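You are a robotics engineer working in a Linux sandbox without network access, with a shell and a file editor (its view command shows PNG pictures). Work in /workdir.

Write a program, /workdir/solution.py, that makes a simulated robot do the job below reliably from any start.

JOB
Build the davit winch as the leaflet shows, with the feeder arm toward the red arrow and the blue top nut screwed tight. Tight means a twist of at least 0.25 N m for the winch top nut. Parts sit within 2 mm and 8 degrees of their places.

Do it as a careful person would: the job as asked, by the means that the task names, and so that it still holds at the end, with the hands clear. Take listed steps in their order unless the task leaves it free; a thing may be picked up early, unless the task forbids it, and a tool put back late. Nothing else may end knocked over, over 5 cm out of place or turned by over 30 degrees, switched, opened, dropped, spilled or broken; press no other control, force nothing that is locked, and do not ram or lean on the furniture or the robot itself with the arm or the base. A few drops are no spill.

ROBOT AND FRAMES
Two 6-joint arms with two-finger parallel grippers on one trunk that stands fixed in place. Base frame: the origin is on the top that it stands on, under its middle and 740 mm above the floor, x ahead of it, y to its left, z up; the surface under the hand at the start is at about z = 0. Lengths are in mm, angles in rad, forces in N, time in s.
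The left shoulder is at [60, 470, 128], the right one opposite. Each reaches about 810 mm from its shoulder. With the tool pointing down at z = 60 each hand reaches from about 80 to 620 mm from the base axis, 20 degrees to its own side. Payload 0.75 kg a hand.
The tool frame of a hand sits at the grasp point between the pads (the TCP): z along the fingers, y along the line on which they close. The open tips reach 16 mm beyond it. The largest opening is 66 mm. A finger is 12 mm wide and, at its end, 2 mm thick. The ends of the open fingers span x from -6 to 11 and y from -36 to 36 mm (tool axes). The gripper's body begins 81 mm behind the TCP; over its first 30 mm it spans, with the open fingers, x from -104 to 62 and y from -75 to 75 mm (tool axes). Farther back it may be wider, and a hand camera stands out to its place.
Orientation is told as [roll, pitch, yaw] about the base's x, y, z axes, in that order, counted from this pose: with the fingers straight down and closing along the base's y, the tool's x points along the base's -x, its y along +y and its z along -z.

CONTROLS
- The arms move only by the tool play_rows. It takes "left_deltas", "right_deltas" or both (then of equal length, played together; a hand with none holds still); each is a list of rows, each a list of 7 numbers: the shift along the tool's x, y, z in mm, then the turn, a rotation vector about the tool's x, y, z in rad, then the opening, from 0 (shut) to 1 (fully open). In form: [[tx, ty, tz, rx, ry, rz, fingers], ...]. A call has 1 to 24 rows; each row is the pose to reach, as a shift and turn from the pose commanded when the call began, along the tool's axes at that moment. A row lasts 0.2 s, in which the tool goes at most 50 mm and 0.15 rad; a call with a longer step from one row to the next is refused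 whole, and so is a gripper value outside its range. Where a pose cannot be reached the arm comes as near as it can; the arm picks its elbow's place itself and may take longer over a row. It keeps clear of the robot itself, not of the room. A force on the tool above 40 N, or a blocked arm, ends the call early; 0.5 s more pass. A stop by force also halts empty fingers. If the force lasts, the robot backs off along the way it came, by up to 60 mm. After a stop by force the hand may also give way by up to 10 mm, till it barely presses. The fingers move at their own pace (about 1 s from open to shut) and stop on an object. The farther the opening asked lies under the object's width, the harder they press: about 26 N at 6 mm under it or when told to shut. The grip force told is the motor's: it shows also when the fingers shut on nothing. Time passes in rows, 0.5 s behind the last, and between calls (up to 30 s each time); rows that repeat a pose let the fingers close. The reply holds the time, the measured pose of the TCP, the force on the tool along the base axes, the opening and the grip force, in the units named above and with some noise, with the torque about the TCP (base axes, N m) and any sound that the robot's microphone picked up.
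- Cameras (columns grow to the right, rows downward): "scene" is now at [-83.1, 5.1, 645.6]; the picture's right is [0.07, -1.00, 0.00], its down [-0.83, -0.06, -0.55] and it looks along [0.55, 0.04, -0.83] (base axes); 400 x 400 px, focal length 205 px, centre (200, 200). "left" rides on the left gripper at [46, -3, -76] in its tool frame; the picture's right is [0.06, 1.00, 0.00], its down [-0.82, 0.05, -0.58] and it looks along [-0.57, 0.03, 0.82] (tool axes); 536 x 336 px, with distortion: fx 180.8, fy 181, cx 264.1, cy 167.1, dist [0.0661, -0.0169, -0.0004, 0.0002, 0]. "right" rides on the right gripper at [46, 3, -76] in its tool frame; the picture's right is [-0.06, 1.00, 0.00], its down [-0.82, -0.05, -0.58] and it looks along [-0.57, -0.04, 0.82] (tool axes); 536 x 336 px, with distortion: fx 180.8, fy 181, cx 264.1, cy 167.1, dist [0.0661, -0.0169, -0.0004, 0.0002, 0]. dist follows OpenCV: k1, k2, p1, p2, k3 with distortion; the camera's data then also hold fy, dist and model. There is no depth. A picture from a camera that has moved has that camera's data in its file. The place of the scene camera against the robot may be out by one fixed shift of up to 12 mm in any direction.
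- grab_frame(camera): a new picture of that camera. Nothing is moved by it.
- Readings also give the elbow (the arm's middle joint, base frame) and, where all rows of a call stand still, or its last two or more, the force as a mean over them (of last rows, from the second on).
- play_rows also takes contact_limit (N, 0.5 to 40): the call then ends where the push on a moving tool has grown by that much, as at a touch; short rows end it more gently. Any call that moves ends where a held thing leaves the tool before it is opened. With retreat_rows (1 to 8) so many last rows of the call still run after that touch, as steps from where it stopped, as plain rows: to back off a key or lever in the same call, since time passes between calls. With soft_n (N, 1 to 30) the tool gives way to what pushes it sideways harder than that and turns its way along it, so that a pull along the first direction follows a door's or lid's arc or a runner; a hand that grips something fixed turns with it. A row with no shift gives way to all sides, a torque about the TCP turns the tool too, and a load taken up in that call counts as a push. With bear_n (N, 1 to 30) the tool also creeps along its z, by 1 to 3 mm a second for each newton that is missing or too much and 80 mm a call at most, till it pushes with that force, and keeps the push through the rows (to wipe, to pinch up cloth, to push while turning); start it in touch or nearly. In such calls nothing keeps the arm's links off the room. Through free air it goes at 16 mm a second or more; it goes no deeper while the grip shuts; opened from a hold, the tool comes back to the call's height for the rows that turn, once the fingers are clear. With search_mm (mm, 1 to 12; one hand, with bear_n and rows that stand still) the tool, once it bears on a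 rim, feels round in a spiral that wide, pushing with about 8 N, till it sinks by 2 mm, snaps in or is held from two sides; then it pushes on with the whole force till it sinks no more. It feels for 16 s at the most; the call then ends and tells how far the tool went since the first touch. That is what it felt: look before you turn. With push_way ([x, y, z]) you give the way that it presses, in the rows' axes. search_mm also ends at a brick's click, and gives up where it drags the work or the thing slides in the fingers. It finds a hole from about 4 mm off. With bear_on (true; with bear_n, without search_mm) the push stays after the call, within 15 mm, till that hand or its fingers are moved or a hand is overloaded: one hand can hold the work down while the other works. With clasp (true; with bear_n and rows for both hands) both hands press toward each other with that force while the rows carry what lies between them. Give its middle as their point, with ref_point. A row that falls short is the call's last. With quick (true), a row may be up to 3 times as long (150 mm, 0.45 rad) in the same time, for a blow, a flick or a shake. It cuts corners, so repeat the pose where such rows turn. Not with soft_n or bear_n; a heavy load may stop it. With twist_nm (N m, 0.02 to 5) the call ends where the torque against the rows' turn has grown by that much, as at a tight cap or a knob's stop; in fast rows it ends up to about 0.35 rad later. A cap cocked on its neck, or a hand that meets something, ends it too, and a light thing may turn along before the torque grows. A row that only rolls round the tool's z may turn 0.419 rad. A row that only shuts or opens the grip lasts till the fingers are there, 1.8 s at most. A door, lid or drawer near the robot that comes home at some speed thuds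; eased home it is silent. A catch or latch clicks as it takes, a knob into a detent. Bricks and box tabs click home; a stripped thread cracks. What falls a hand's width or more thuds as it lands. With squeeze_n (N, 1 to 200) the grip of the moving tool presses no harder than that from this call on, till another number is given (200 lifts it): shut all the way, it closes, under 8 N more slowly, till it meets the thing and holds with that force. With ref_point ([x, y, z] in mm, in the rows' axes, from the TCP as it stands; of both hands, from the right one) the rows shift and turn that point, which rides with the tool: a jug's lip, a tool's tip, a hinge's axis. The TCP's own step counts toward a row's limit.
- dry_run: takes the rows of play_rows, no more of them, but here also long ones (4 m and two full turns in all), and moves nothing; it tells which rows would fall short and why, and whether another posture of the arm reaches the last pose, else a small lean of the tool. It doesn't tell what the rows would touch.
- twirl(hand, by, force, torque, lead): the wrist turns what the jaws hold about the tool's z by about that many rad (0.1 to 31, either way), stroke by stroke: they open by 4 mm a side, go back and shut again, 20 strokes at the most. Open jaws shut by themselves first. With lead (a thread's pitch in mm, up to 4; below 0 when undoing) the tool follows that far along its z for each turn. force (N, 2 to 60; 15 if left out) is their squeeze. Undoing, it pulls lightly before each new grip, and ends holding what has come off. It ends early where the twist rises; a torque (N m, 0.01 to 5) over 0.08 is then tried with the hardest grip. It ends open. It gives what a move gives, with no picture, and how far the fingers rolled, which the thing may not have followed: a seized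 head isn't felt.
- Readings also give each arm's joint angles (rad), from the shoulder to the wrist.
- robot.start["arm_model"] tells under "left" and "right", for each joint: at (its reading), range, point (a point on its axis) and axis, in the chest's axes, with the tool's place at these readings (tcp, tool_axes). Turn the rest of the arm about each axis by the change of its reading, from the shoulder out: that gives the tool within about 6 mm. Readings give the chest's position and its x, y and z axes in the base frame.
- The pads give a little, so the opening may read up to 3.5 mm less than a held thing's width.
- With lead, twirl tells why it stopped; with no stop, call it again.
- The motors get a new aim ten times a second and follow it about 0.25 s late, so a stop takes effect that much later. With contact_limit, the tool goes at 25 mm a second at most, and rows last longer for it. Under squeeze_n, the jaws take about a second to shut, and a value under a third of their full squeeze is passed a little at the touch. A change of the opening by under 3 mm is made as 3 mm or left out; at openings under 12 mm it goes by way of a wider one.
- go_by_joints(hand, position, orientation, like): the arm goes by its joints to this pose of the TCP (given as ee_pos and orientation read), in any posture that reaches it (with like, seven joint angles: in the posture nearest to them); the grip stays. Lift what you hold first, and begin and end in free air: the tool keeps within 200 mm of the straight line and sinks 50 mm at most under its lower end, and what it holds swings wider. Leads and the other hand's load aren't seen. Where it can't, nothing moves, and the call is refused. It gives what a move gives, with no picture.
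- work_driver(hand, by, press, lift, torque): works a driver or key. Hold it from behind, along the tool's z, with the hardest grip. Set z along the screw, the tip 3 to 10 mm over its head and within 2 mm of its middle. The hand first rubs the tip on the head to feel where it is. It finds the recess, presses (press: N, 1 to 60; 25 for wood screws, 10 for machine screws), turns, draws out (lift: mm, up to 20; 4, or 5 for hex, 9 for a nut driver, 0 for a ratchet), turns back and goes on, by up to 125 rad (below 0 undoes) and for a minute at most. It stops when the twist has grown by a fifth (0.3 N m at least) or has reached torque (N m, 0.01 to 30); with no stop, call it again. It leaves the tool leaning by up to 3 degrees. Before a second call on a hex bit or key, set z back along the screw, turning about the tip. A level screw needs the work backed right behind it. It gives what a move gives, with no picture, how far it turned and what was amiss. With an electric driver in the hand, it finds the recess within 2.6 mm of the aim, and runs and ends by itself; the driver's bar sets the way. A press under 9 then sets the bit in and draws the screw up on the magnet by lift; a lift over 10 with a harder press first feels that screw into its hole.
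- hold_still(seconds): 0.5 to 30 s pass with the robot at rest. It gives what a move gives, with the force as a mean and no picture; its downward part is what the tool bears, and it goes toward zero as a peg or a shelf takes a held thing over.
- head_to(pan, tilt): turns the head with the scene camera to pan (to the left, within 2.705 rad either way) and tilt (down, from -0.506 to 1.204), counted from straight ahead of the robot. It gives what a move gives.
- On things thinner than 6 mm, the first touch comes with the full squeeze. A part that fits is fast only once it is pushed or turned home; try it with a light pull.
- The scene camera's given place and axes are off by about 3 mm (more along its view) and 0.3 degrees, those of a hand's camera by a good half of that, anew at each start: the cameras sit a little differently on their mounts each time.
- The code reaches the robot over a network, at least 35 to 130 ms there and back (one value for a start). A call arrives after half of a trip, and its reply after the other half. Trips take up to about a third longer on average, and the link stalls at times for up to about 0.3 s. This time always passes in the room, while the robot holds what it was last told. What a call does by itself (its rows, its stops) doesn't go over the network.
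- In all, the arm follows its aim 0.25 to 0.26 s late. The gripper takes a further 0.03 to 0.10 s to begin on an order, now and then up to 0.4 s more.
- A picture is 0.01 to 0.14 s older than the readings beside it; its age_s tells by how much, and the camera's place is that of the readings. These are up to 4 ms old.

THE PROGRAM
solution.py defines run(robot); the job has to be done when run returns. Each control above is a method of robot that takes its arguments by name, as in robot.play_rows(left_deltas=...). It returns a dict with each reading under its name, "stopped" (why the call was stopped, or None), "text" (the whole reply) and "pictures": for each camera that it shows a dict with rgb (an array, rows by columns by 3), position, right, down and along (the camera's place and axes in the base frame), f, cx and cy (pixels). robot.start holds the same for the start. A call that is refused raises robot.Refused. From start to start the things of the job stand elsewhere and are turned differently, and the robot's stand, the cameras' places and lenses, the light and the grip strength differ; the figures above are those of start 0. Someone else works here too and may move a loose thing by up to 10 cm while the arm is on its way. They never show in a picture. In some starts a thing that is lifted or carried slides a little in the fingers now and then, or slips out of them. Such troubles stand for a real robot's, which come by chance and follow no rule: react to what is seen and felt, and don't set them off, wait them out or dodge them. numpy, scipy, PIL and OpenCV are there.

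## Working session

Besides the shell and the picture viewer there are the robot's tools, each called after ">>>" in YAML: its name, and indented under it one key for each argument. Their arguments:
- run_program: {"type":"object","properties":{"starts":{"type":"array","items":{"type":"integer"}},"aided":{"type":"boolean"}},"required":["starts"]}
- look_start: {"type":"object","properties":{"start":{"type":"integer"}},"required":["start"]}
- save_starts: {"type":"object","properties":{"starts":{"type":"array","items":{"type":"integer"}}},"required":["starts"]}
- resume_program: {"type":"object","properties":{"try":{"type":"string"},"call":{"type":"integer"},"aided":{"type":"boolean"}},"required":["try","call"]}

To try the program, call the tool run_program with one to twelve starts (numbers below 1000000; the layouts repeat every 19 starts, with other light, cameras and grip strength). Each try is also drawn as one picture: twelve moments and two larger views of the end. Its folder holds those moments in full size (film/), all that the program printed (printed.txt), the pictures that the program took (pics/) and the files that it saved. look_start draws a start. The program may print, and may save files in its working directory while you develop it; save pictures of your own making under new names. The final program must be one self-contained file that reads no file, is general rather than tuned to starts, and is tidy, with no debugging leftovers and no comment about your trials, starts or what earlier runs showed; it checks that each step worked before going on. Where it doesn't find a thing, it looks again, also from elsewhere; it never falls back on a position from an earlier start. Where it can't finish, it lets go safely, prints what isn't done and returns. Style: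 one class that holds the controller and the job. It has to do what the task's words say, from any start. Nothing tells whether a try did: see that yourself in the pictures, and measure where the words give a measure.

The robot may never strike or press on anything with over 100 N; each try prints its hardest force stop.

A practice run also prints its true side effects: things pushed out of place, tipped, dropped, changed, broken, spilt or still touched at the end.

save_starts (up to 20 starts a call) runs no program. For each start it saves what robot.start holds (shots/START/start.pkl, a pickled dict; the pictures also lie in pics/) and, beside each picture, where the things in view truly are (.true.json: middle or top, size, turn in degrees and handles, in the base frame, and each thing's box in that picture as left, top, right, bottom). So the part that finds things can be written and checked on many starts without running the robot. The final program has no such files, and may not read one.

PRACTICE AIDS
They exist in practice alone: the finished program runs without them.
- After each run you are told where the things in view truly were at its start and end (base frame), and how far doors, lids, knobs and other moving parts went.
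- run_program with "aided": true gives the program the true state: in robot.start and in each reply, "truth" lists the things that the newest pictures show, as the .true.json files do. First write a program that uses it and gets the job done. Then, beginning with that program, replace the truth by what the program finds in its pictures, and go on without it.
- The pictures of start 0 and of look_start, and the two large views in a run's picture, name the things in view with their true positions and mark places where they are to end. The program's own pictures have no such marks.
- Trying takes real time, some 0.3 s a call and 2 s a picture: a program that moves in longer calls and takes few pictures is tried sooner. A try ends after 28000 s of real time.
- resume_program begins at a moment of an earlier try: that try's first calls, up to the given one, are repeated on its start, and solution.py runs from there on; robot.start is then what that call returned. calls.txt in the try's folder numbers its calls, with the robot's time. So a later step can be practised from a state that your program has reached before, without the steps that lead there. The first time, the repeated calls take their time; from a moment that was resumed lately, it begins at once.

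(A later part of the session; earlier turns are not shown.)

```bash
cd /workdir; wc -l src/*; cat src/a_geometry.py src/c_shapes.py
```

```text
  150 src/a_geometry.py
  181 src/b_vision.py
  169 src/c_shapes.py
  268 src/d_find.py
  197 src/e_plan.py
  179 src/f_motion.py
  255 src/g_look.py
  333 src/h_job.py
 1732 total
"""Builds the davit winch from the kit on the mat, in the order of the leaflet.

The arms' readings are several millimetres and degrees off, so everything is located by fitting
the known outlines of the pedestal and the parts to the pictures of the hand cameras.
Lengths are in mm, angles in rad; poses are 4 x 4 matrices.
"""
import math
from types import SimpleNamespace as Record

import cv2
import numpy as np
from scipy.spatial.transform import Rotation

TURN = 2 * math.pi
UP = np.array([0.0, 0.0, 1.0])
POINTING_DOWN = np.diag([-1.0, 1.0, -1.0])


# ---------------------------------------------------------------- poses

def rot(axis, angle):
    """Rotation matrix about the x (0), y (1) or z (2) axis."""
    c, s = math.cos(angle), math.sin(angle)
    i, j = (axis + 1) % 3, (axis + 2) % 3
    R = np.eye(3)
    R[i, i], R[i, j], R[j, i], R[j, j] = c, -s, s, c
    return R


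def pose(R=None, p=(0, 0, 0)):
    M = np.eye(4)
    if R is not None:
        M[:3, :3] = R
    M[:3, 3] = p
    return M


def upright(p, yaw=0.0):
    return pose(rot(2, yaw), p)


def inverse(M):
    return pose(M[:3, :3].T, -M[:3, :3].T @ M[:3, 3])


def apply(M, points):
    return np.asarray(points) @ M[:3, :3].T + M[:3, 3]


def shifted(M, by):
    return pose(M[:3, :3], M[:3, 3] + by)


def from_vector(v):
    """Pose from a shift and a rotation vector."""
    return pose(cv2.Rodrigues(np.array(v[3:6], float))[0], v[:3])


def to_vector(M):
    return np.r_[M[:3, 3], Rotation.from_matrix(M[:3, :3]).as_rotvec()]


def skew(v):
    return np.array([[0, -v[2], v[1]], [v[2], 0, -v[0]], [-v[1], v[0], 0]])


def adjoint(M):
    """Carries a small motion (shift, turn) from the frame M to its parent."""
    A = np.zeros((6, 6))
    A[:3, :3] = A[3:, 3:] = M[:3, :3]
    A[:3, 3:] = skew(M[:3, 3]) @ M[:3, :3]
    return A


def wrap(angle, period=TURN):
    return (angle + period / 2) % period - period / 2


def yaw_of(M):
    return math.atan2(M[1, 0], M[0, 0])


def lean_of(M):
    return math.acos(min(1.0, max(-1.0, M[2, 2])))


def heading(angle):
    return np.array([math.cos(angle), math.sin(angle), 0.0])


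def tool_axes(yaw, tilt):
    """Fingers pointing down, their tips swung forward by tilt; the camera is behind them."""
    return rot(2, yaw) @ rot(1, -tilt) @ POINTING_DOWN


def block(xs, ys, zs):
    return np.stack(np.meshgrid(xs, ys, zs), -1).reshape(-1, 3).astype(float)


def norm(v):
    return np.linalg.norm(v, axis=-1)


# ---------------------------------------------------------------- arm kinematics
# Joints: waist, shoulder, elbow, forearm roll, wrist pitch, wrist roll.

WRIST_TO_TOOL = np.array([[0.0, 0, 1], [0, 1, 0], [-1, 0, 0]])


def arm_dimensions(model, chest):
    points = np.array(model['point'], float)
    shoulder, elbow, wrist = points[1], points[3], points[5]
    upper = elbow - shoulder
    return Record(shoulder=shoulder + chest, upper=norm(upper), fore=norm(wrist - elbow),
                  hand=norm(np.array(model['tcp']) - wrist),
                  bend=math.acos(upper[2] / norm(upper)) - model['at'][1],
                  limits=np.array(model['range'])[[0, 1, 3, 4, 5, 6]])


def forward(arm, q):
    """The tool's pose, and a point on and the direction of each joint's axis."""
    waist = rot(2, q[0])
    lean = q[1] + arm.bend
    elbow = arm.shoulder + arm.upper * (waist @ [math.sin(lean), 0, math.cos(lean)])
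    fore = waist @ rot(1, q[1] + q[2] - math.pi / 2)
    wrist = elbow + arm.fore * fore[:, 0]
    rolled = fore @ rot(0, q[3])
    hand = rolled @ rot(1, q[4]) @ rot(0, q[5])
    points = np.array([arm.shoulder, arm.shoulder, elbow, wrist, wrist, wrist])
    axes = np.array([UP, waist[:, 1], waist[:, 1], fore[:, 0], rolled[:, 1], hand[:, 0]])
    return pose(hand @ WRIST_TO_TOOL, wrist + arm.hand * hand[:, 0]), points, axes


def joints_for(arm, tool):
    """Joint angles with the elbow up and the wrist bent down; None if out of reach."""
    x, y, z = tool[:3, 3] - arm.hand * tool[:3, 2] - arm.shoulder
    out, span = math.hypot(x, y), math.sqrt(x * x + y * y + z * z)
    if not 120 < span < arm.upper + arm.fore - 0.5:
        return None
    rise = math.atan2(z, out) + math.acos((arm.upper ** 2 + span ** 2 - arm.fore ** 2) / (2 * arm.upper * span))
    slope = math.atan2(z - arm.upper * math.sin(rise), out - arm.upper * math.cos(rise))
    waist, shoulder = math.atan2(y, x), math.pi / 2 - rise - arm.bend
    W = (rot(2, waist) @ rot(1, -slope)).T @ tool[:3, :3] @ WRIST_TO_TOOL.T
    return np.array([waist, shoulder, math.pi / 2 - slope - shoulder, math.atan2(W[1, 0], -W[2, 0]),
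                     math.acos(min(1.0, max(-1.0, W[0, 0]))), math.atan2(W[0, 1], W[0, 2])])


def jacobian(tool, points, axes):
    """Motion of the tool (shift, turn; base axes) for each joint."""
    return np.vstack([np.cross(axes, tool[:3, 3] - points).T, axes.T])
from b_vision import *  #DEV


# ---------------------------------------------------------------- the kit
# A thing's frame has its origin under its axis. Tiers are (radius, bottom, top), rims (radius, level)
# and prisms (counter-clockwise corners, bottom, top).

MAT, TALLEST = 9.0, 110.0
PADS = np.array([3.0, 0.0, 11.5])
LEAFLET = Record(length=420, foot=-96, ridge=50, height=265)
SOCKET, POCKET = 36.25, 36.2
PLATE = [(90, 85), (-90, 85), (-90, -85), (90, -85)]
ARROW = [(86.65, 0), (64.85, 15.3), (64.85, -15.3)]
POCKET_WALL = np.array([(9, 2.3), (-5.5, 5.3), (-8.7, 3), (-8.7, -3), (-5.5, -5.3), (9, -2.3)])
PLATE_TOP, DISC_TOP, POCKET_TOP, SOCKET_TOP, COLLAR_TOP, POST_TOP = 20.2, 36.0, 43.2, 45.2, 66.8, 161.0
PEDESTAL = [(0, 0, 60, PLATE_TOP, 35), (0, 0, 18.1, 35, COLLAR_TOP), (0, 0, 13.9, COLLAR_TOP, 141),
            (0, 0, 12.5, 141, 153), (0, 0, 11, 153, POST_TOP)]


def hexagon(flats):
    return np.array([flats / math.sqrt(3) * heading(math.pi / 6 + k * math.pi / 3)[:2] for k in range(6)])


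def toothed(teeth, root, tip, foot, land, height, first):
    """A gear; foot and land are the shares of a pitch that a tooth takes at root and tip, first is a tooth's angle."""
    pitch = TURN / teeth
    steps = [(root, -foot), (tip, -land), (tip, land), (root, foot)]
    corners = [r * heading(first + (k + share / 2) * pitch)[:2] for k in range(teeth) for r, share in steps]
    return dict(prisms=[(np.array(corners), 0, height)], period=pitch,
                across=first + TURN / 4 + (np.arange(teeth) + 0.5) * pitch)


def shape(height, radius, hold, face, colour, across=np.radians(np.arange(0, 360, 10)), middle=0.0, **more):
    """A kind of part.

    hold:   the level of the fingertips on it, and its width there
    face:   a ring (level, inner and outer radius) by whose colour it is told, and that colour's range
    across: the hand's yaws, in the part's frame, at which the fingers lie well on it; middle is the pads' x
    period: the turn after which it looks the same (0 if round)
    rests:  the level at which it lies in the kit, and holder the tiers of what it stands in there
    bulk:   cylinders (x, radius, bottom, top) that take up its room
    weight: in kg, where it matters to the arm
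    """
    usual = dict(tiers=[], rims=[], prisms=[], period=0.0, rests=MAT, holder=[], bulk=[(0, radius, 0, height)], weight=0.0)
    holds = [Record(yaw=yaw, width=width, x=x) for yaw, width, x in np.broadcast(across, hold[1], middle)]
    return Record(height=height, radius=radius, level=hold[0], holds=holds, face=face, colour=np.array(colour),
                  **{**usual, **more})


PAWL = np.array([(8.6, 1.45), (-5.75, 4.9), (-8.5, 2.4), (-8.5, -2.4), (-5.75, -4.9), (8.6, -1.45)])
FEEDER_ARM = np.array([(45.5, -7.4), (45.5, 7.4), (21, 7.4), (21, -7.4)])
JAW_BULK = [(0, 37.5, 0, 4.9), (0, 24, 4.9, 13.6)]
STEEL = [(-0.85, 0.18, 0.01), (1.0, 0.36, 0.18)]
WOOD = [(-0.25, 0.36, -0.26), (0.45, 0.57, -0.08)]
SHAPES = {
    'pawl': shape(19, 9, (9.5, [9.5] * 4 + [17.1] * 2), (19, 0, 3), STEEL, prisms=[(PAWL, 0, 19)], period=TURN,
                  across=np.radians([13.5, -13.5, 166.5, -166.5, 90, -90]), middle=[-3.5] * 4 + [0] * 2,
                  bulk=[(-3.5, 5, 0, 19), (4.5, 4, 0, 19)]),
    'axle': shape(31, 4, (14, 8), (9.3, 7, 10), WOOD, tiers=[(4.05, 1.4, 30.8)], holder=[(11, 0, 9.3)]),
    'large gear': shape(10, 16.1, (2, 32), (10, 5.5, 12.5), [(-0.9, 0.34, -0.62), (0.6, 0.58, -0.16)],
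                        rims=[(4.15, 10)], **toothed(16, 13.6, 16.15, 0.69, 0.32, 10, 0.14)),
    'small gear': shape(10, 11.6, (2, 23), (10, 5.2, 8.5), STEEL,
                        rims=[(4.15, 10)], **toothed(11, 9.1, 11.65, 0.68, 0.32, 10, 0.21)),
    'thrust ring': shape(7.6, 23.5, (1.2, 47), (7.4, 16, 22), [(-0.4, 0.95, -0.2), (0.4, 1.7, 0.12)],
                         tiers=[(23.5, 0, 7.4)], rims=[(14.35, 7.4)]),
    'bearing': shape(15.6, 19.6, (3.5, 39), (15.5, 15.5, 18.5), [(-0.8, 0.1, 0.03), (0.2, 0.35, 0.19)],
                     tiers=[(19.65, 0, 15.5)], rims=[(14.35, 15.5)]),
    'spacer': shape(9, 19, (1.5, 38), (8.9, 15.5, 18), [(0.5, 0.22, 0.0), (1.2, 0.42, 0.16)],
                    tiers=[(19, 0, 8.9)], rims=[(14.35, 8.9)]),
    'drum': shape(79, 59, (64, 56), (79, 21.5, 26.5), STEEL, tiers=[(28, 58, 79)], rims=[(19.92, 79)],
                  bulk=[(0, 59, 0, 42), (0, 48, 42, 53), (0, 28, 53, 79)], weight=0.5),
    'black jaw': shape(13.6, 37, (6, 48), (13.4, 16.5, 22.5), [(-0.95, 0.17, 0.07), (-0.35, 0.34, 0.21)],
                       tiers=[(37, 0, 1.9), (24, 4.9, 13.4)], rims=[(15.2, 13.4)], bulk=JAW_BULK),
    'grey jaw': shape(13.6, 37, (6, 48), (13.4, 16.5, 22.5), [(-0.15, 0.17, 0.07), (0.7, 0.34, 0.21)],
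                      tiers=[(37.5, 3, 4.9), (24, 4.6, 13.4)], rims=[(14.9, 13.4)], bulk=JAW_BULK),
    'feeder arm': shape(8.3, 21, (2.2, 39.5), (8.3, 15, 19.5), STEEL, tiers=[(20.9, 0, 8.3)], period=TURN,
                        prisms=[(hexagon(24.1), 8.3, 8.3), (FEEDER_ARM, 8.3, 8.3)], rests=38.2, holder=[(18, -29, 0)],
                        bulk=[(0, 21, 0, 8.3), (27, 8, 0, 8.3), (40, 8, -24, 8.3)],
                        across=np.radians([-150, -30, 30, 150])),
    'spindle': shape(97, 10.8, (87.5, 21.6), (34.5, 11, 16.5), WOOD, tiers=[(8.05, 3, 85.5), (10.8, 85.5, 96.3)],
                     holder=[(17.9, 0, 34.5)], bulk=[(0, 8, 0, 85.5), (0, 10.8, 85.5, 97)]),
    'top nut': shape(14, 20, (3, 40), (14, 13, 17.5), [(-0.5, -0.25, 0.36), (0.3, 0.18, 0.8)],
                     rims=[(11.6, 14)], **toothed(12, 18.6, 20.1, 0.75, 0.28, 14, 0.19)),
}


def step(kind, x, y, seat, *gates, yaw=0.0):
    """A part's place on the pedestal, and the levels from which it is guided on its way down to it."""
    return Record(kind=kind, seat=upright((x, y, seat), yaw), gates=gates)


POST = (POST_TOP, 153, 141)
STEPS = [step('pawl', 0, POCKET, DISC_TOP, POCKET_TOP), step('pawl', 0, -POCKET, DISC_TOP, POCKET_TOP, yaw=math.pi),
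         *[step('axle', side * SOCKET, 0, 36.5, SOCKET_TOP) for side in (1, -1)],
         *[step('large gear', side * SOCKET, 0, 45.8, 67.5) for side in (1, -1)],
         *[step('small gear', side * SOCKET, 0, 55.8, 67.5) for side in (1, -1)],
         step('thrust ring', 0, 0, 67.8, *POST), step('bearing', 0, 0, 75.6, *POST), step('spacer', 0, 0, 91.8, *POST),
         step('bearing', 0, 0, 100.5, *POST), step('drum', 0, 0, 38.5, POST_TOP, 80),
         step('black jaw', 0, 0, 117.5, *POST), step('grey jaw', 0, 0, 131.2, *POST),
         step('feeder arm', 0, 0, 144.3, POST_TOP, 153), step('spindle', 0, 0, 75.5, POST_TOP),
         step('top nut', 0, 0, 159, 172.5)]
THREAD = Record(pitch=2.0, end=153.0, tight=0.25)


def prism_edges(corners, low, high, eye):
    if len(corners) > 8 or low == high:
        return loop(corners, high, 3.5, 0.25)
    edges = [loop(corners, high, 1.2, 0.2), facing(loop(corners, low, 1.2, 0.2), eye)]
    sides = np.roll(corners, -1, 0) - corners
    shows = sides[:, 1] * (eye[0] - corners[:, 0]) - sides[:, 0] * (eye[1] - corners[:, 1]) > 0
    for corner in corners[shows != np.roll(shows, 1)]:
        edges.append(segment([*corner, low], [*corner, high], 12, 0.07))
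    return np.vstack(edges)


def part_outline(form, eye, tiers=()):
    """The edges of a part that show from the eye; further tiers are those of its holder."""
    tiers = list(form.tiers) + list(tiers)
    edges = [rim(radius, z) for radius, z in form.rims] + [prism_edges(*prism, eye) for prism in form.prisms]
    for radius, low, high in tiers:
        edges += [rim(radius, high), facing(rim(radius, low), eye),
                  flanks(radius, low, high, eye, count=int(np.clip((high - low) / 1.8, 1, 18)))]
    edges = np.vstack(edges)
    hidden = behind(edges[:, :3], eye, [(0, 0, *tier) for tier in tiers])
    for radius, low, high in tiers:
        hidden |= (norm(edges[:, :2]) < radius - 1) & (edges[:, 2] > low - 0.1) & (edges[:, 2] < high - 0.1)
    return edges[~hidden]


PEDESTAL_EDGES = np.vstack(
    [loop(PLATE, PLATE_TOP, 9, 0.06), loop(ARROW, PLATE_TOP, 5), rim(8.35, POST_TOP, count=24),
     rim(10.8, POST_TOP, count=24), rim(18.1, COLLAR_TOP, count=24)]
    + [rim(radius, SOCKET_TOP, (side * SOCKET, 0)) for side in (1, -1) for radius in (4.2, 8.42)]
    + [loop(side * (POCKET_WALL + (0, POCKET)), POCKET_TOP, 3.5, 0.25) for side in (1, -1)])


def pedestal_outline(eye, covers=()):
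    """The edges of the pedestal that show; covers are the cylinders of what stands on or before it."""
    edges = np.vstack([PEDESTAL_EDGES, rim(60, 34.7), facing(rim(60, PLATE_TOP), eye),
                       flanks(18.1, DISC_TOP, COLLAR_TOP, eye, count=6), flanks(13.9, COLLAR_TOP, 141, eye, count=14)])
    hidden = behind(edges[:, :3], eye, PEDESTAL, 0.8)
    for x, y, radius, low, high in covers:
        hidden |= behind(edges[:, :3], eye, [(x, y, radius, low, high)], 1.5)
        hidden |= (norm(edges[:, :2] - (x, y)) < radius + 0.5) & (edges[:, 2] > low - 1) & (edges[:, 2] < high + 0.5)
    return edges[~hidden]


# ---------------------------------------------------------------- the gripper (tool frame)

def finger_outline(gap):
    edges = []
    for side in (1, -1):
        near, far, inner, back, outer = [(x, side * (gap / 2 + y), z) for x, y, z in (
            (8.1, 0, 15.1), (-1.6, 0, 15.1), (-17.6, 4.33, -30.9), (8.1, 2.48, 15.1), (14.6, 14.85, -15.9))]
        edges += [segment(near, far, 6, 0.2), segment(far, inner, 14, 0.05), segment(back, outer, 14, 0.05)]
    return np.vstack(edges)


FINGER_TIP = np.array([(8.1, 0, 15.1), (-1.6, 0, 15.1), (8.1, 2.5, 15.1), (-17.6, 4.3, -30.9), (14.6, 15, -15.9),
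                       (17, 0, -16), (25, 2, -45), (-25, 4, -55)])
FINGER_ROOT = np.array([(16, 9, -16), (14.6, 15, -15.9), (17, 40, -38), (24, 45, -50), (30, 3, -62), (-27, 5, -66),
                        (27, 45, -70)])


def mask_fingers(view, mount, gap):
    for side in (1, -1):
        for piece in (FINGER_TIP, FINGER_ROOT):
            blot(view, apply(inverse(mount), (piece + (0, gap / 2, 0)) * (1, side, 1)), 3)
    view.blind[int(view.centre[1] + 0.85 * view.focal[1]):] = 1
```

```bash
cd /workdir; cat src/h_job.py
```

```text
    # ------------------------------------------------------------ handling parts

    def plan(self, part, step):
        """The next leg of the part's way. It ends at the part's seat or, without gates, on the mat for another hold."""
        form, room, seat = part.form, self.room(part), self.pedestal @ step.seat
        here = hold_costs(room, self.arms, form, part.place, 20, 12)
        there = hold_costs(room, self.arms, form, seat, step.gates[0] - seat[2, 3], 5)
        best = best_leg(form, self.arms, here, there, seat, step.gates)
        if best.cost > here.min() + there.min() + 6 and not form.holder:
            for spot in self.free_spots(room, form):
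                for turn in np.arange(0, TURN, TURN / 4) if form.period == TURN else [0]:
                    place = upright(spot, yaw_of(part.place) + turn)
                    between = hold_costs(room, self.arms, form, place, 20, 12)
                    leg = best_leg(form, self.arms, here, between, place, ())
                    leg.cost += best_leg(form, self.arms, between, there, seat, step.gates).cost + 5
                    best = min(best, leg, key=lambda option: option.cost)
        best.part = part
        return best

    def free_spots(self, room, form):
        """Some places on the mat, well apart, where such a part can be set down and both hands may get at it."""
        cells = [cell for cell in self.mat_cells(25, 40) if norm(cell[:2] - MAST[:2]) > 190
                 and clearance(room, cell[None] + 3 * UP, floor=False) > min(39, form.radius + 20)]
        spots = []
        for cell in sorted(cells, key=lambda cell: sum((norm(cell - arm.shoulder) - 480) ** 2 for arm in self.arms)):
            if all(norm(cell - spot) > 60 for spot in spots):
                spots.append(cell)
        return spots[:8]

    def reach_for(self, leg, part):
        """Brings the open fingers down on either side of the part, looking at it on the way."""
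        arm, form = leg.arm, part.form

        def grasp(rise):
            return shifted(grasp_pose(form, part.place, leg.hold, leg.tilt), rise * UP)

        arm.opening = min(66.0, leg.hold.width + 14)
        self.travel(arm, grasp(form.height - form.level + 40))
        view = self.look(arm)
        self.sight_pedestal(arm, view)
        if not self.spot_again(arm, view, part, 20):
            raise Setback('it is not where it was')
        rises, short = [form.height - form.level + 8, 4, 0], 0
        for _ in range(14):
            rise = rises.pop(0)
            moved = self.nudge(arm, grasp(rise), PADS)
            self.follow_part(arm, part)
            x, y, z = (apply(self.tool(arm), PADS) - apply(grasp(0), PADS)) @ rot(2, yaw_of(part.place) + leg.hold.yaw)
            short = short + 1 if z > rise + 3.5 else 0
            if not moved or short > 2:
                raise Setback('the fingers are blocked')
            if not rises:
                rises = [10, 4, 0] if abs(x) > 1.8 or abs(y) > 3 or z < -2.2 else [-0.3] if z > 1.3 else []
                if not rises:
                    return
        raise Setback('the fingers do not get to it')

    def pick(self, leg, part):
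        arm = leg.arm
        self.use(arm)
        self.reach_for(leg, part)
        # The closing fingers centre the part between them and turn it till it lies flush.
        tool = self.tool(arm)
        across = math.atan2(-tool[0, 1], tool[1, 1])
        arm.grip = inverse(tool) @ upright(part.place[:3, 3], across - leg.hold.yaw)
        arm.grip[1, 3] = (inverse(grasp_pose(part.form, part.place, leg.hold, leg.tilt)) @ part.place)[1, 3]
        arm.taken, arm.illusion, arm.matched = arm.grip, np.eye(4), 0.75
        self.set_gap(arm, 0)
        if abs(arm.gap - leg.hold.width + 1.5) > 3.5:
            raise Setback('the fingers missed it')
        arm.held = part
        self.holders += holder_of(part)
        sunk, part.holder = sunk_depth(part.holder), []
        self.straight(arm, shifted(self.tool(arm), (sunk + 15) * UP))
        self.watch(arm)

    def carrying(self, arm, goal, level):
        """The tool's pose at which the held part is upright over its goal, with its bottom at this level."""
        return shifted(goal, (level - goal[2, 3]) * UP) @ inverse(arm.grip)

    def level(self, arm):
        return (self.tool(arm) @ arm.grip)[2, 3]

    def astray(self, arm, goal):
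        """How far the held part is from the upright line through its goal."""
        return norm((self.tool(arm) @ arm.grip - goal)[:2, 3])

    def lower(self, arm, goal, level, guided=True):
        """Brings the held part to this level over its goal, and looks at it."""
        body = apply(self.carrying(arm, goal, max(level, goal[2, 3])), HAND_BODY)
        if clearance(self.room(arm.held), body) < 1:
            raise Setback('it has slid so that the hand has no room')
        self.nudge(arm, self.carrying(arm, goal, level), arm.grip[:3, 3], not guided)
        self.watch(arm, guided)

    def feel(self, arm):
        """Lets the robot feel round for the way down."""
        self.play(arm, [arm.command] * 3, bear_n=5, push_way=list(map(float, -arm.command[2, :3])), search_mm=3)
        self.watch(arm, True)

    def pass_gate(self, arm, goal, gate, guided):
        """Brings the held part past a level from which it is guided. False if it doesn't go in."""
        for above in (10, 5.5, 2):
            if self.level(arm) > gate + above + 1.5:
                self.lower(arm, goal, gate + above, guided)
        if self.level(arm) > gate - 2:
            if not guided and self.astray(arm, goal) > 4:
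                return False
            self.lower(arm, goal, gate - 5)
        if self.level(arm) > gate - 2:
            self.feel(arm)
        return self.level(arm) < gate - 2

    def press_home(self, arm, goal, gates):
        """Lowers the held part onto its seat. False if it sticks, though it is felt round and turned to and fro."""
        seat = goal[2, 3]
        if self.level(arm) > seat + 12:
            self.lower(arm, goal, seat + 6, bool(gates))
        for beyond_seat in (2, 5):
            self.lower(arm, goal, seat - beyond_seat)
            if self.level(arm) < seat + 1:
                break
        if not gates:
            return self.level(arm) < seat + 8
        if self.level(arm) > seat + 2.5:
            self.feel(arm)
        for turn in (0.06, -0.06, 0.15, -0.15, 0.0):
            if seat + 2.2 < self.level(arm) < gates[-1] - 5:
                self.lower(arm, goal @ pose(rot(2, turn)), seat - 4)
        return self.level(arm) < seat + 2.5 and self.astray(arm, goal) < 5

    def put(self, arm, goal, gates):
        """Sets the held part down at its goal and lets go of it."""
        part, top = arm.held, max([goal[2, 3], *gates])
        self.travel(arm, self.carrying(arm, goal, top + 25))
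        for attempt in range(5):
            self.watch(arm)
            if all(self.pass_gate(arm, goal, gate, gate < top) for gate in gates) and self.press_home(arm, goal, gates):
                self.relax(arm)
                self.set_gap(arm, arm.gap + (7.5 if gates else 14))
                arm.held, part.place = None, goal
                self.rise(arm, 25)
                return
            self.rise(arm, max(10, top + 20 - self.level(arm)))
            # The picture may have misled or missed a slide: trust by turns the picture and the grip as it was taken.
            arm.matched = 1.2
            if attempt == 2:
                arm.grip, arm.illusion, arm.matched = arm.taken, np.eye(4), 0.0
        raise Setback('it does not go in')

    def put_back(self, arm):
        """Returns the held part to where it was taken from."""
        part = arm.held
        home, holder = part.place, part.form.holder
        if self.astray(arm, self.pedestal) < 10 and self.level(arm) < POST_TOP + 15:
            self.rise(arm, POST_TOP + 25 - self.level(arm))
        self.put(arm, home, [home[2, 3] + sunk_depth(holder)] if holder else [])
        part.holder = holder
        self.holders = [row for row in self.holders if row not in holder_of(part)]

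    # ------------------------------------------------------------ the top nut

    def over_nut(self, yaw, level):
        """The tool's pose on the post's axis, with the fingertips 5 mm over this level."""
        return pose(tool_axes(yaw, 0), self.pedestal[:3, 3] + (level + 20.5) * UP)

    def plan_strokes(self, level):
        """The arm that is to turn the nut, the hand's yaw at which a stroke begins, and a stroke's angle."""
        room, options = self.room(), []
        for arm in self.arms:
            natural = math.atan2(*(self.pedestal[:3, 3] - arm.shoulder)[1::-1])
            turns = np.linspace(2.2, -2.2, 23)
            tools = [self.over_nut(natural + turn, level) for turn in turns]
            free = [strain(room, arm, tool) < math.inf and clearance(room, apply(tool, HAND_BODY)) > 12 for tool in tools]
            options += [(strain(room, arm, tools[11]) - 2 * (turns[i] - turns[j]), arm, natural + turns[i], turns[i] - turns[j])
                        for i in range(23) for j in range(i + 4, 23) if all(free[i:j + 1])]
        if not options:
            raise Setback('no hand can turn it')
        return min(options, key=lambda option: option[0])[1:]

    def roll(self, arm, angle, down, pace, **options):
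        """Turns the hand about its own axis while it goes down. False if the robot stopped it."""
        start, count = arm.command, math.ceil(abs(angle) / pace)
        poses = [start @ pose(rot(2, angle * share), down * share * UP) for share in np.arange(1, count + 1) / count]
        size = int(2.9 / pace)
        return all(self.play(arm, poses[first:first + size], **options) for first in range(0, count, size))

    def twist(self, arm):
        """The torque against a clockwise turn of the hand."""
        return -arm.read[:3, 2] @ self.reply[arm.name + '_ft_torque']

    def pull_tight(self, arm, idle):
        """Turns on by small steps. True once the nut bears well over the twist that is asked."""
        twists = []
        for _ in range(12):
            self.play(arm, [arm.command @ pose(rot(2, 0.06))] * 3)
            twists.append(self.twist(arm) - idle)
            if twists[-1] > THREAD.tight + 0.09:
                return True
        return sorted(twists)[-2] > THREAD.tight + 0.03

    def tighten(self, nut):
        """Screws the nut down in strokes, and pulls it tight."""
        level, idle = nut.place[2, 3], 0.08
        arm, yaw, stroke = self.plan_strokes(level)
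        self.use(arm)
        arm.opening = 2 * nut.form.radius + 14
        self.travel(arm, self.over_nut(yaw, level + 25))
        for count in range(int(45 / stroke)):
            for _ in range(4):
                self.sight_pedestal(arm, self.look(arm))
                goal = self.over_nut(yaw, level)
                if norm((self.tool(arm) - goal)[:3, 3]) < 1.3:
                    break
                self.nudge(arm, goal, np.zeros(3))
            self.set_gap(arm, 0)
            if abs(arm.gap - 2 * nut.form.radius + 2.5) > 4:
                raise Setback('the fingers missed it')
            first = arm.q[5]
            ran = self.roll(arm, stroke, THREAD.pitch * stroke / TURN + (count == 0), 0.25, twist_nm=0.15)
            level = max(THREAD.end, level - THREAD.pitch * (arm.q[5] - first) / TURN)
            tight = not (ran and self.twist(arm) < 0.2) and self.pull_tight(arm, idle)
            self.set_gap(arm, 2 * nut.form.radius + 14)
            if tight:
                self.regain(arm)
                self.rise(arm, 25)
                nut.place = shifted(nut.place, (THREAD.end - nut.place[2, 3]) * UP)
                return
            self.roll(arm, first - arm.q[5], -2, 0.41)
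        raise Setback('it does not get tight')

    # ------------------------------------------------------------ the job

    def prepare(self):
        self.find_bench()
        self.calibrate(self.arms[0], 4)
        self.calibrate(self.arms[1], 1)
        self.survey([step.kind for step in STEPS])

    def look_again(self, around, lost):
        """Sets aside what is known of the lost part and of those near a point, and looks for them anew."""
        doubtful = [part for part in self.loose if part is lost or norm(part.place[:2, 3] - around[:2]) < 60]
        self.loose = [part for part in self.loose if not any(part is one for one in doubtful)]
        self.holders = [row for row in self.holders if all(norm(row[:2] - part.place[:2, 3]) > 5 for part in doubtful)]
        self.survey([part.kind for part in doubtful], around)

    def let_go(self, arm):
        if arm.opening == 0:
            self.set_gap(arm, arm.gap + 10)
        arm.held = None
        self.rise(arm, 30)

    def recover(self, leg, part):
        """Gets the hand free after a setback and finds out where the part is. True if it has come to its seat."""
        arm = leg.arm
        if self.holds(arm):
            try:
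                self.put_back(arm)
                return False
            except Setback:
                if self.holds(arm):
                    raise
        around = apply(self.tool(arm), PADS) * (1, 1, 0) if arm.held else part.place[:3, 3] * (1, 1, 0)
        self.let_go(arm)
        if leg.gates and norm((around - leg.goal[:3, 3])[:2]) < 25:
            return self.confirm(leg)
        self.look_again(around, part)
        return False

    def next_leg(self, step):
        """The best move for any loose part of the step's kind."""
        for _ in range(2):
            if not any(part.kind == step.kind for part in self.loose):
                self.survey([step.kind])
        legs = [self.plan(part, step) for part in self.loose if part.kind == step.kind]
        if not any(leg.cost < math.inf for leg in legs):
            raise Setback('no hold is found' if legs else 'it is not found')
        return min(legs, key=lambda leg: leg.cost)

    def fit(self, step):
        """Brings one part to its seat, beginning anew after a setback."""
        for _ in range(7):
            leg = self.next_leg(step)
            part = leg.part
            try:
                self.pick(leg, part)
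                self.put(leg.arm, leg.goal, leg.gates)
                done = bool(leg.gates) and self.confirm(leg)
            except Setback as setback:
                print(f'{step.kind}: {setback}')
                done = self.recover(leg, part)
            if done:
                part.place = leg.goal
                self.loose = [other for other in self.loose if other is not part]
                self.fitted.append(part)
                return
        raise Setback('it could not be fitted')

    def confirm(self, leg):
        """Whether the part shows at its seat. If it doesn't, it is looked for on the mat."""
        if self.is_seated(leg.arm, leg.part, leg.goal):
            return True
        self.look_again(leg.goal[:3, 3] * (1, 1, 0), leg.part)
        return False

    def leave(self):
        """Lets go and takes both hands away."""
        for arm in self.arms:
            try:
                if arm.opening == 0:
                    self.let_go(arm)
                if self.leaflet is not None:
                    self.park(arm)
            except Setback as setback:
                print(f'The {arm.name} hand could not be parked: {setback}')

    def build(self):
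        undone = [f'fit the {step.kind}' for step in STEPS] + ['tighten the top nut']
        try:
            self.prepare()
            for step in STEPS:
                self.fit(step)
                undone.pop(0)
            self.tighten(self.fitted[-1])
            print('The winch is built and its top nut is tight.')
        except Setback as setback:
            print(f'Stopped ({setback}). Not done: {", ".join(undone)}.')
        self.leave()


def run(robot):
    Winch(robot).build()
```

```bash
cd /workdir; cat src/g_look.py
```

```text
    # ------------------------------------------------------------ looking

    def look(self, arm):
        """A picture from this hand, with the fingers blotted out."""
        view = make_view(self.robot.grab_frame(camera=arm.name)['pictures'][arm.name])
        arm.read = view.read = view.camera @ inverse(arm.given)
        view.joints = arm.q
        view.camera = self.tool(arm) @ arm.mount
        mask_fingers(view, arm.mount, arm.gap)
        return view

    def adopt(self, arm, view, fit):
        arm.errors, arm.doubt = fit.errors, fit.doubt
        view.camera = self.tool(arm) @ arm.mount

    def sight_pedestal(self, arm, view, first=None):
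        """Refines the arm's errors from the pedestal. False if it doesn't show well enough."""
        back = inverse(self.pedestal)
        covers = [(*apply(back, (x, y, 0))[:2], *rest) for x, y, *rest in self.parts_bulk(arm.held)]
        reaches = (6, 4, 3, 2, 2) if first is None else (12, 9, 6, 4, 3, 2, 2)
        fit = observe(arm, view, lambda eye: pedestal_outline(eye, covers), self.pedestal, reaches, (0.55, 30), first)
        if fit is None or fit.oddness > 8:
            return False
        self.adopt(arm, view, fit)
        return True

    def outline_of(self, part, place, holder=()):
        """The part's outline, less what other things hide of it at this place."""
        others = [row for row in self.room(part).cylinders[1:]
                  if not (holder and norm(row[:2] - place[:2, 3]) < 5)]

        def outline(eye):
            edges = part_outline(part.form, eye, holder)
            return edges[~behind(apply(place, edges[:, :3]), apply(place, eye), others, 0.8)]
        return outline

    def fit_part(self, arm, view, part, place, doubt=None):
        """Fits a part that stands upright about here; with doubt, whatever was seen of it before is set aside."""
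        if doubt:
            watch_anew(arm, part.form, doubt)
        return observe(arm, view, self.outline_of(part, place, part.holder), place, (4, 3, 2, 1.5), (0.45, 10),
                       form=part.form)

    def settle(self, arm, view, part, fit):
        self.adopt(arm, view, fit)
        yaw, period = yaw_of(part.place), part.form.period
        part.place = upright(fit.place[:3, 3], yaw + (period and wrap(yaw_of(fit.place) - yaw, period)))

    def spot_again(self, arm, view, part, half):
        """Finds the part within half of where it was last seen. False if it isn't there."""
        fits = []
        for hit in spot_part(view, part.form, part.place[:2, 3], half, part.place[2, 3], 2):
            fit = self.fit_part(arm, view, part, hit.place, 2.5)
            if fit and hit.match + fit.support > 0.95:
                fits.append(fit)
        if fits:
            self.settle(arm, view, part, max(fits, key=lambda fit: fit.support))
        return bool(fits)

    def follow_part(self, arm, part):
        """Looks at the part that the hand is nearing."""
        view = self.look(arm)
        self.sight_pedestal(arm, view)
        fit = self.fit_part(arm, view, part, part.place)
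        if fit and fit.oddness < 5 and fit.support > 0.6:
            self.settle(arm, view, part, fit)
        elif not self.spot_again(arm, view, part, 8):
            raise Setback('the part is not where it was')

    def fit_grip(self, arm, view, spread, reaches):
        """Fits the held part, which may have moved in the fingers by this spread."""
        expected = inverse(arm.mount) @ arm.grip @ arm.illusion
        total = spread + depth_doubt(arm.held.form, expected)
        fit = fit_outline(view, self.outline_of(arm.held, self.tool(arm) @ arm.grip), expected, total, reaches)
        fit.grip = arm.grip @ from_vector(spread @ np.linalg.solve(total, to_vector(inverse(expected) @ fit.pose)))
        return fit

    def holds(self, arm):
        return arm.held is not None and arm.gap > 0.4 * min(hold.width for hold in arm.held.form.holds)

    def check_hold(self, arm):
        if not self.holds(arm):
            raise Setback('it slipped out of the fingers')

    def watch(self, arm, guided=False):
        """Looks how the held part sits in the fingers, and where the hand is against the pedestal.

        Faint edges mislead, so a large slide is believed only where the part has ceased to show as it did.
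        A part that is guided can slide only up or down.
        """
        self.check_hold(arm)
        view = self.look(arm)
        fit = kept = self.fit_grip(arm, view, play_in_grip(arm, 0.05, 0.001), (2, 1.5))
        if not guided:
            near = self.fit_grip(arm, view, play_in_grip(arm, 0.7, 0.015), (6, 4, 3, 2, 1.5))
            fit = near if near.support > max(0.5, fit.support + 0.08) else fit
        if fit.support < 0.55 * arm.matched:
            spread = spread_of((0.2, 0.2, 3), 0.003) if guided else play_in_grip(arm, 3.0, 0.12)
            slid = self.fit_grip(arm, view, spread, (8, 6, 4, 3, 2, 1.5))
            fit = slid if slid.support > fit.support + 0.3 and slid.count >= 10 else fit
        if fit is not kept:
            arm.grip, arm.illusion = fit.grip, inverse(fit.grip) @ arm.mount @ fit.pose
        arm.matched = (arm.matched + fit.support) / 2
        blot(view, apply(fit.pose, part_points(arm.held.form)), 5)
        self.sight_pedestal(arm, view)

    def seen_at(self, arm, part, place):
        """Whether the hand's camera shows the part at this place on the pedestal."""
        view = self.look(arm)
        self.sight_pedestal(arm, view)
        expected = inverse(view.camera) @ place
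        fit = fit_outline(view, self.outline_of(part, place), expected, spread_of((0.7, 0.7, 2), 0.01), (5, 4, 3, 2, 1.5))
        off = to_vector(inverse(expected) @ fit.pose)
        return fit.support > 0.45 and fit.count > 14 and norm(off[:2]) < 2.5 and abs(off[2]) < 3

    def is_seated(self, arm, part, place):
        """Looks for the part at this place: from where the hand is, then from elsewhere."""
        if self.seen_at(arm, part, place):
            return True
        for option in vantages(self.room(), arm, place[:3, 3] + part.form.height * UP, 190)[:11:5]:
            if self.try_travel(arm, option.tool) and self.seen_at(arm, part, place):
                return True
        return False

    # ------------------------------------------------------------ finding the things

    def view_scene(self, picture):
        """Finds pedestal, mat and leaflet, to about a centimetre; the pedestal's yaw up to quarter turns."""
        view = make_view(picture)
        place, match = spot_pedestal(view, (350, 0), 300, np.radians(np.arange(0, 90, 10)))
        if match < 0.5:
            return False
        edges = np.vstack([loop(PLATE, PLATE_TOP, 9, 0.06), rim(60, 34.7)])
        place = view.camera @ fit_outline(view, lambda eye: edges, inverse(view.camera) @ place,
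                                          spread_of((8, 8, 3), (0.005, 0.005, 0.1)), (3, 2, 1.5)).pose
        self.pedestal = upright([*place[:2, 3], 0], yaw_of(place))
        self.mat = spot_mat(view, self.pedestal)
        self.leaflet, match = spot_leaflet(view, self.mat)
        return match > 0.4

    def find_bench(self):
        pan, tilt = self.reply['head pan, tilt']
        seen = self.view_scene(self.reply['pictures']['scene'])
        for by in (0.0, 0.3, -0.3):
            if not seen:
                self.reply = self.robot.head_to(pan=pan + by, tilt=min(1.2, tilt + 0.1))
                seen = self.view_scene(self.robot.grab_frame(camera='scene')['pictures']['scene'])
        if not seen:
            raise Setback('the pedestal and the leaflet were not found')
        for arm in self.arms:
            self.regain(arm)
            self.park(arm)
        self.view_scene(self.robot.grab_frame(camera='scene')['pictures']['scene'])

    def calibrate(self, arm, quarters):
        """Learns the camera's place from the fingers, and the arm's errors from several views of the pedestal."""
        view = make_view(self.robot.start['pictures'][arm.name])
        fit = fit_outline(view, lambda eye: finger_outline(66), inverse(arm.given), spread_of((1.3, 1.3, 2), 0.002),
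                          (12, 7, 4, 2, 2), frame=np.eye(4))
        if fit.support > 0.6:
            arm.mount = inverse(fit.pose)
        options = vantages(self.room(), arm, self.pedestal[:3, 3] + 60 * UP, 250)
        visited, good = [], 0
        while options and good < 3 and len(visited) < 7:
            option = min(options, key=lambda option: option.cost - 5 * min(
                [norm(to_vector(inverse(option.tool) @ tool)[3:]) for tool in visited] + [0.8]))
            options = [other for other in options if other is not option]
            visited.append(option.tool)
            if not self.try_travel(arm, option.tool):
                continue
            view = self.look(arm)
            if good:
                good += self.sight_pedestal(arm, view)
                continue
            yaws = yaw_of(self.pedestal) + np.radians([90 * k + off for k in range(quarters) for off in (-5, 0, 5)])
            place, match = spot_pedestal(view, self.pedestal[:2, 3], 45, yaws)
            if match > 0.6:
                turn = round(wrap(yaw_of(place) - yaw_of(self.pedestal)) / (TURN / 4)) * TURN / 4
                self.pedestal = self.pedestal @ pose(rot(2, turn))
                good += self.sight_pedestal(arm, view, place)
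        if not good:
            raise Setback(f'the {arm.name} hand does not see the pedestal')

    def mat_cells(self, step, margin):
        xs, ys = [np.linspace(margin - half, half - margin, round(2 * (half - margin) / step) + 1) for half in self.mat.half]
        cells = apply(self.mat.place, block(xs, ys, (0,)))
        x, y, _ = apply(inverse(self.pedestal), cells).T
        return cells[(abs(x) > 90) | (abs(y) > 85)]

    def covered(self, view, cells):
        """Which of these points show well in the view."""
        eye = view.camera[:3, 3]
        local = apply(inverse(view.camera), cells)
        near = (norm(local) < 320) & (eye[2] - cells[:, 2] > 0.6 * norm(local)) & (local[:, 2] > 0)
        for offset in block((-15, 15), (-15, 15), (0,)):
            near &= in_sight(view, pixels_of(view, cells + offset))
        return near & ~behind(cells, eye, self.room().cylinders[1:], 5)

    def spot_kinds(self, arm, view, kinds, cells):
        """What looks like parts of these kinds among the cells."""
        centre = (cells.min(0) + cells.max(0))[:2] / 2
        half, found = norm(cells[:, :2] - centre).max() + 25, []
        for kind in kinds:
            form = SHAPES[kind]
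            for hit in spot_part(view, form, centre, half, form.rests, 4):
                part = Record(kind=kind, form=form, place=hit.place, holder=form.holder)
                near = norm(cells[:, :2] - hit.place[:2, 3]).min() < 35
                fit = self.fit_part(arm, view, part, hit.place, 2.5) if near else None
                if fit and hit.match + fit.support > 1.0:
                    part.place = upright([*fit.place[:2, 3], form.rests], yaw_of(fit.place))
                    part.score = hit.match + fit.support
                    found.append(part)
        return found

    def sift(self, candidates, wanted):
        """The best candidates that don't overlap; a small part is easily mistaken in a large one."""
        chosen = []
        for part in sorted(candidates, key=lambda part: -part.score - 0.012 * min(part.form.radius, 25)):
            room_for = sum(other.kind == part.kind for other in chosen) < wanted.count(part.kind)
            taken = np.array(self.parts_bulk() + [MAST] + [row for other in chosen for row in bulk_of(other)])
            if room_for and (norm(taken[:, :2] - part.place[:2, 3]) > taken[:, 2] + 0.7 * part.form.radius).all():
                chosen.append(part)
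        return chosen

    def survey(self, wanted, around=None):
        """Looks over the mat, or first around a point, till parts of all these kinds are found."""
        cells = self.mat_cells(25, 20)
        self.floor = TALLEST
        worth = np.ones(len(cells)) if around is None else np.exp(-norm(cells - around) / 70)
        room, options, candidates, chosen = self.room(), [], [], []
        for arm in self.arms:
            lens = self.look(arm)
            for target in self.mat_cells(110, 55):
                for option in vantages(room, arm, target, 235)[:6:5]:
                    lens.camera = option.tool @ arm.mount
                    options.append(Record(arm=arm, tool=option.tool, cost=option.cost, shows=self.covered(lens, cells)))
        while options and worth.any() and (len(chosen) < len(wanted) or min(part.score for part in chosen) < 1.15):
            best = max(options, key=lambda option: worth @ option.shows / (4 + option.cost + 4 * option.arm.parked))
            options = [option for option in options if option is not best]
            if not worth @ best.shows:
                break
            if not self.try_travel(best.arm, best.tool):
                continue
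            view = self.look(best.arm)
            self.sight_pedestal(best.arm, view)
            shows = self.covered(view, cells)
            worth[shows] = 0
            sure = [part.kind for part in chosen if part.score > 1.4]
            if shows.any():
                kinds = {kind for kind in wanted if sure.count(kind) < wanted.count(kind)}
                candidates += self.spot_kinds(best.arm, view, sorted(kinds), cells[shows])
                chosen = self.sift(candidates, wanted)
        self.loose += chosen
        self.floor = MAT
```

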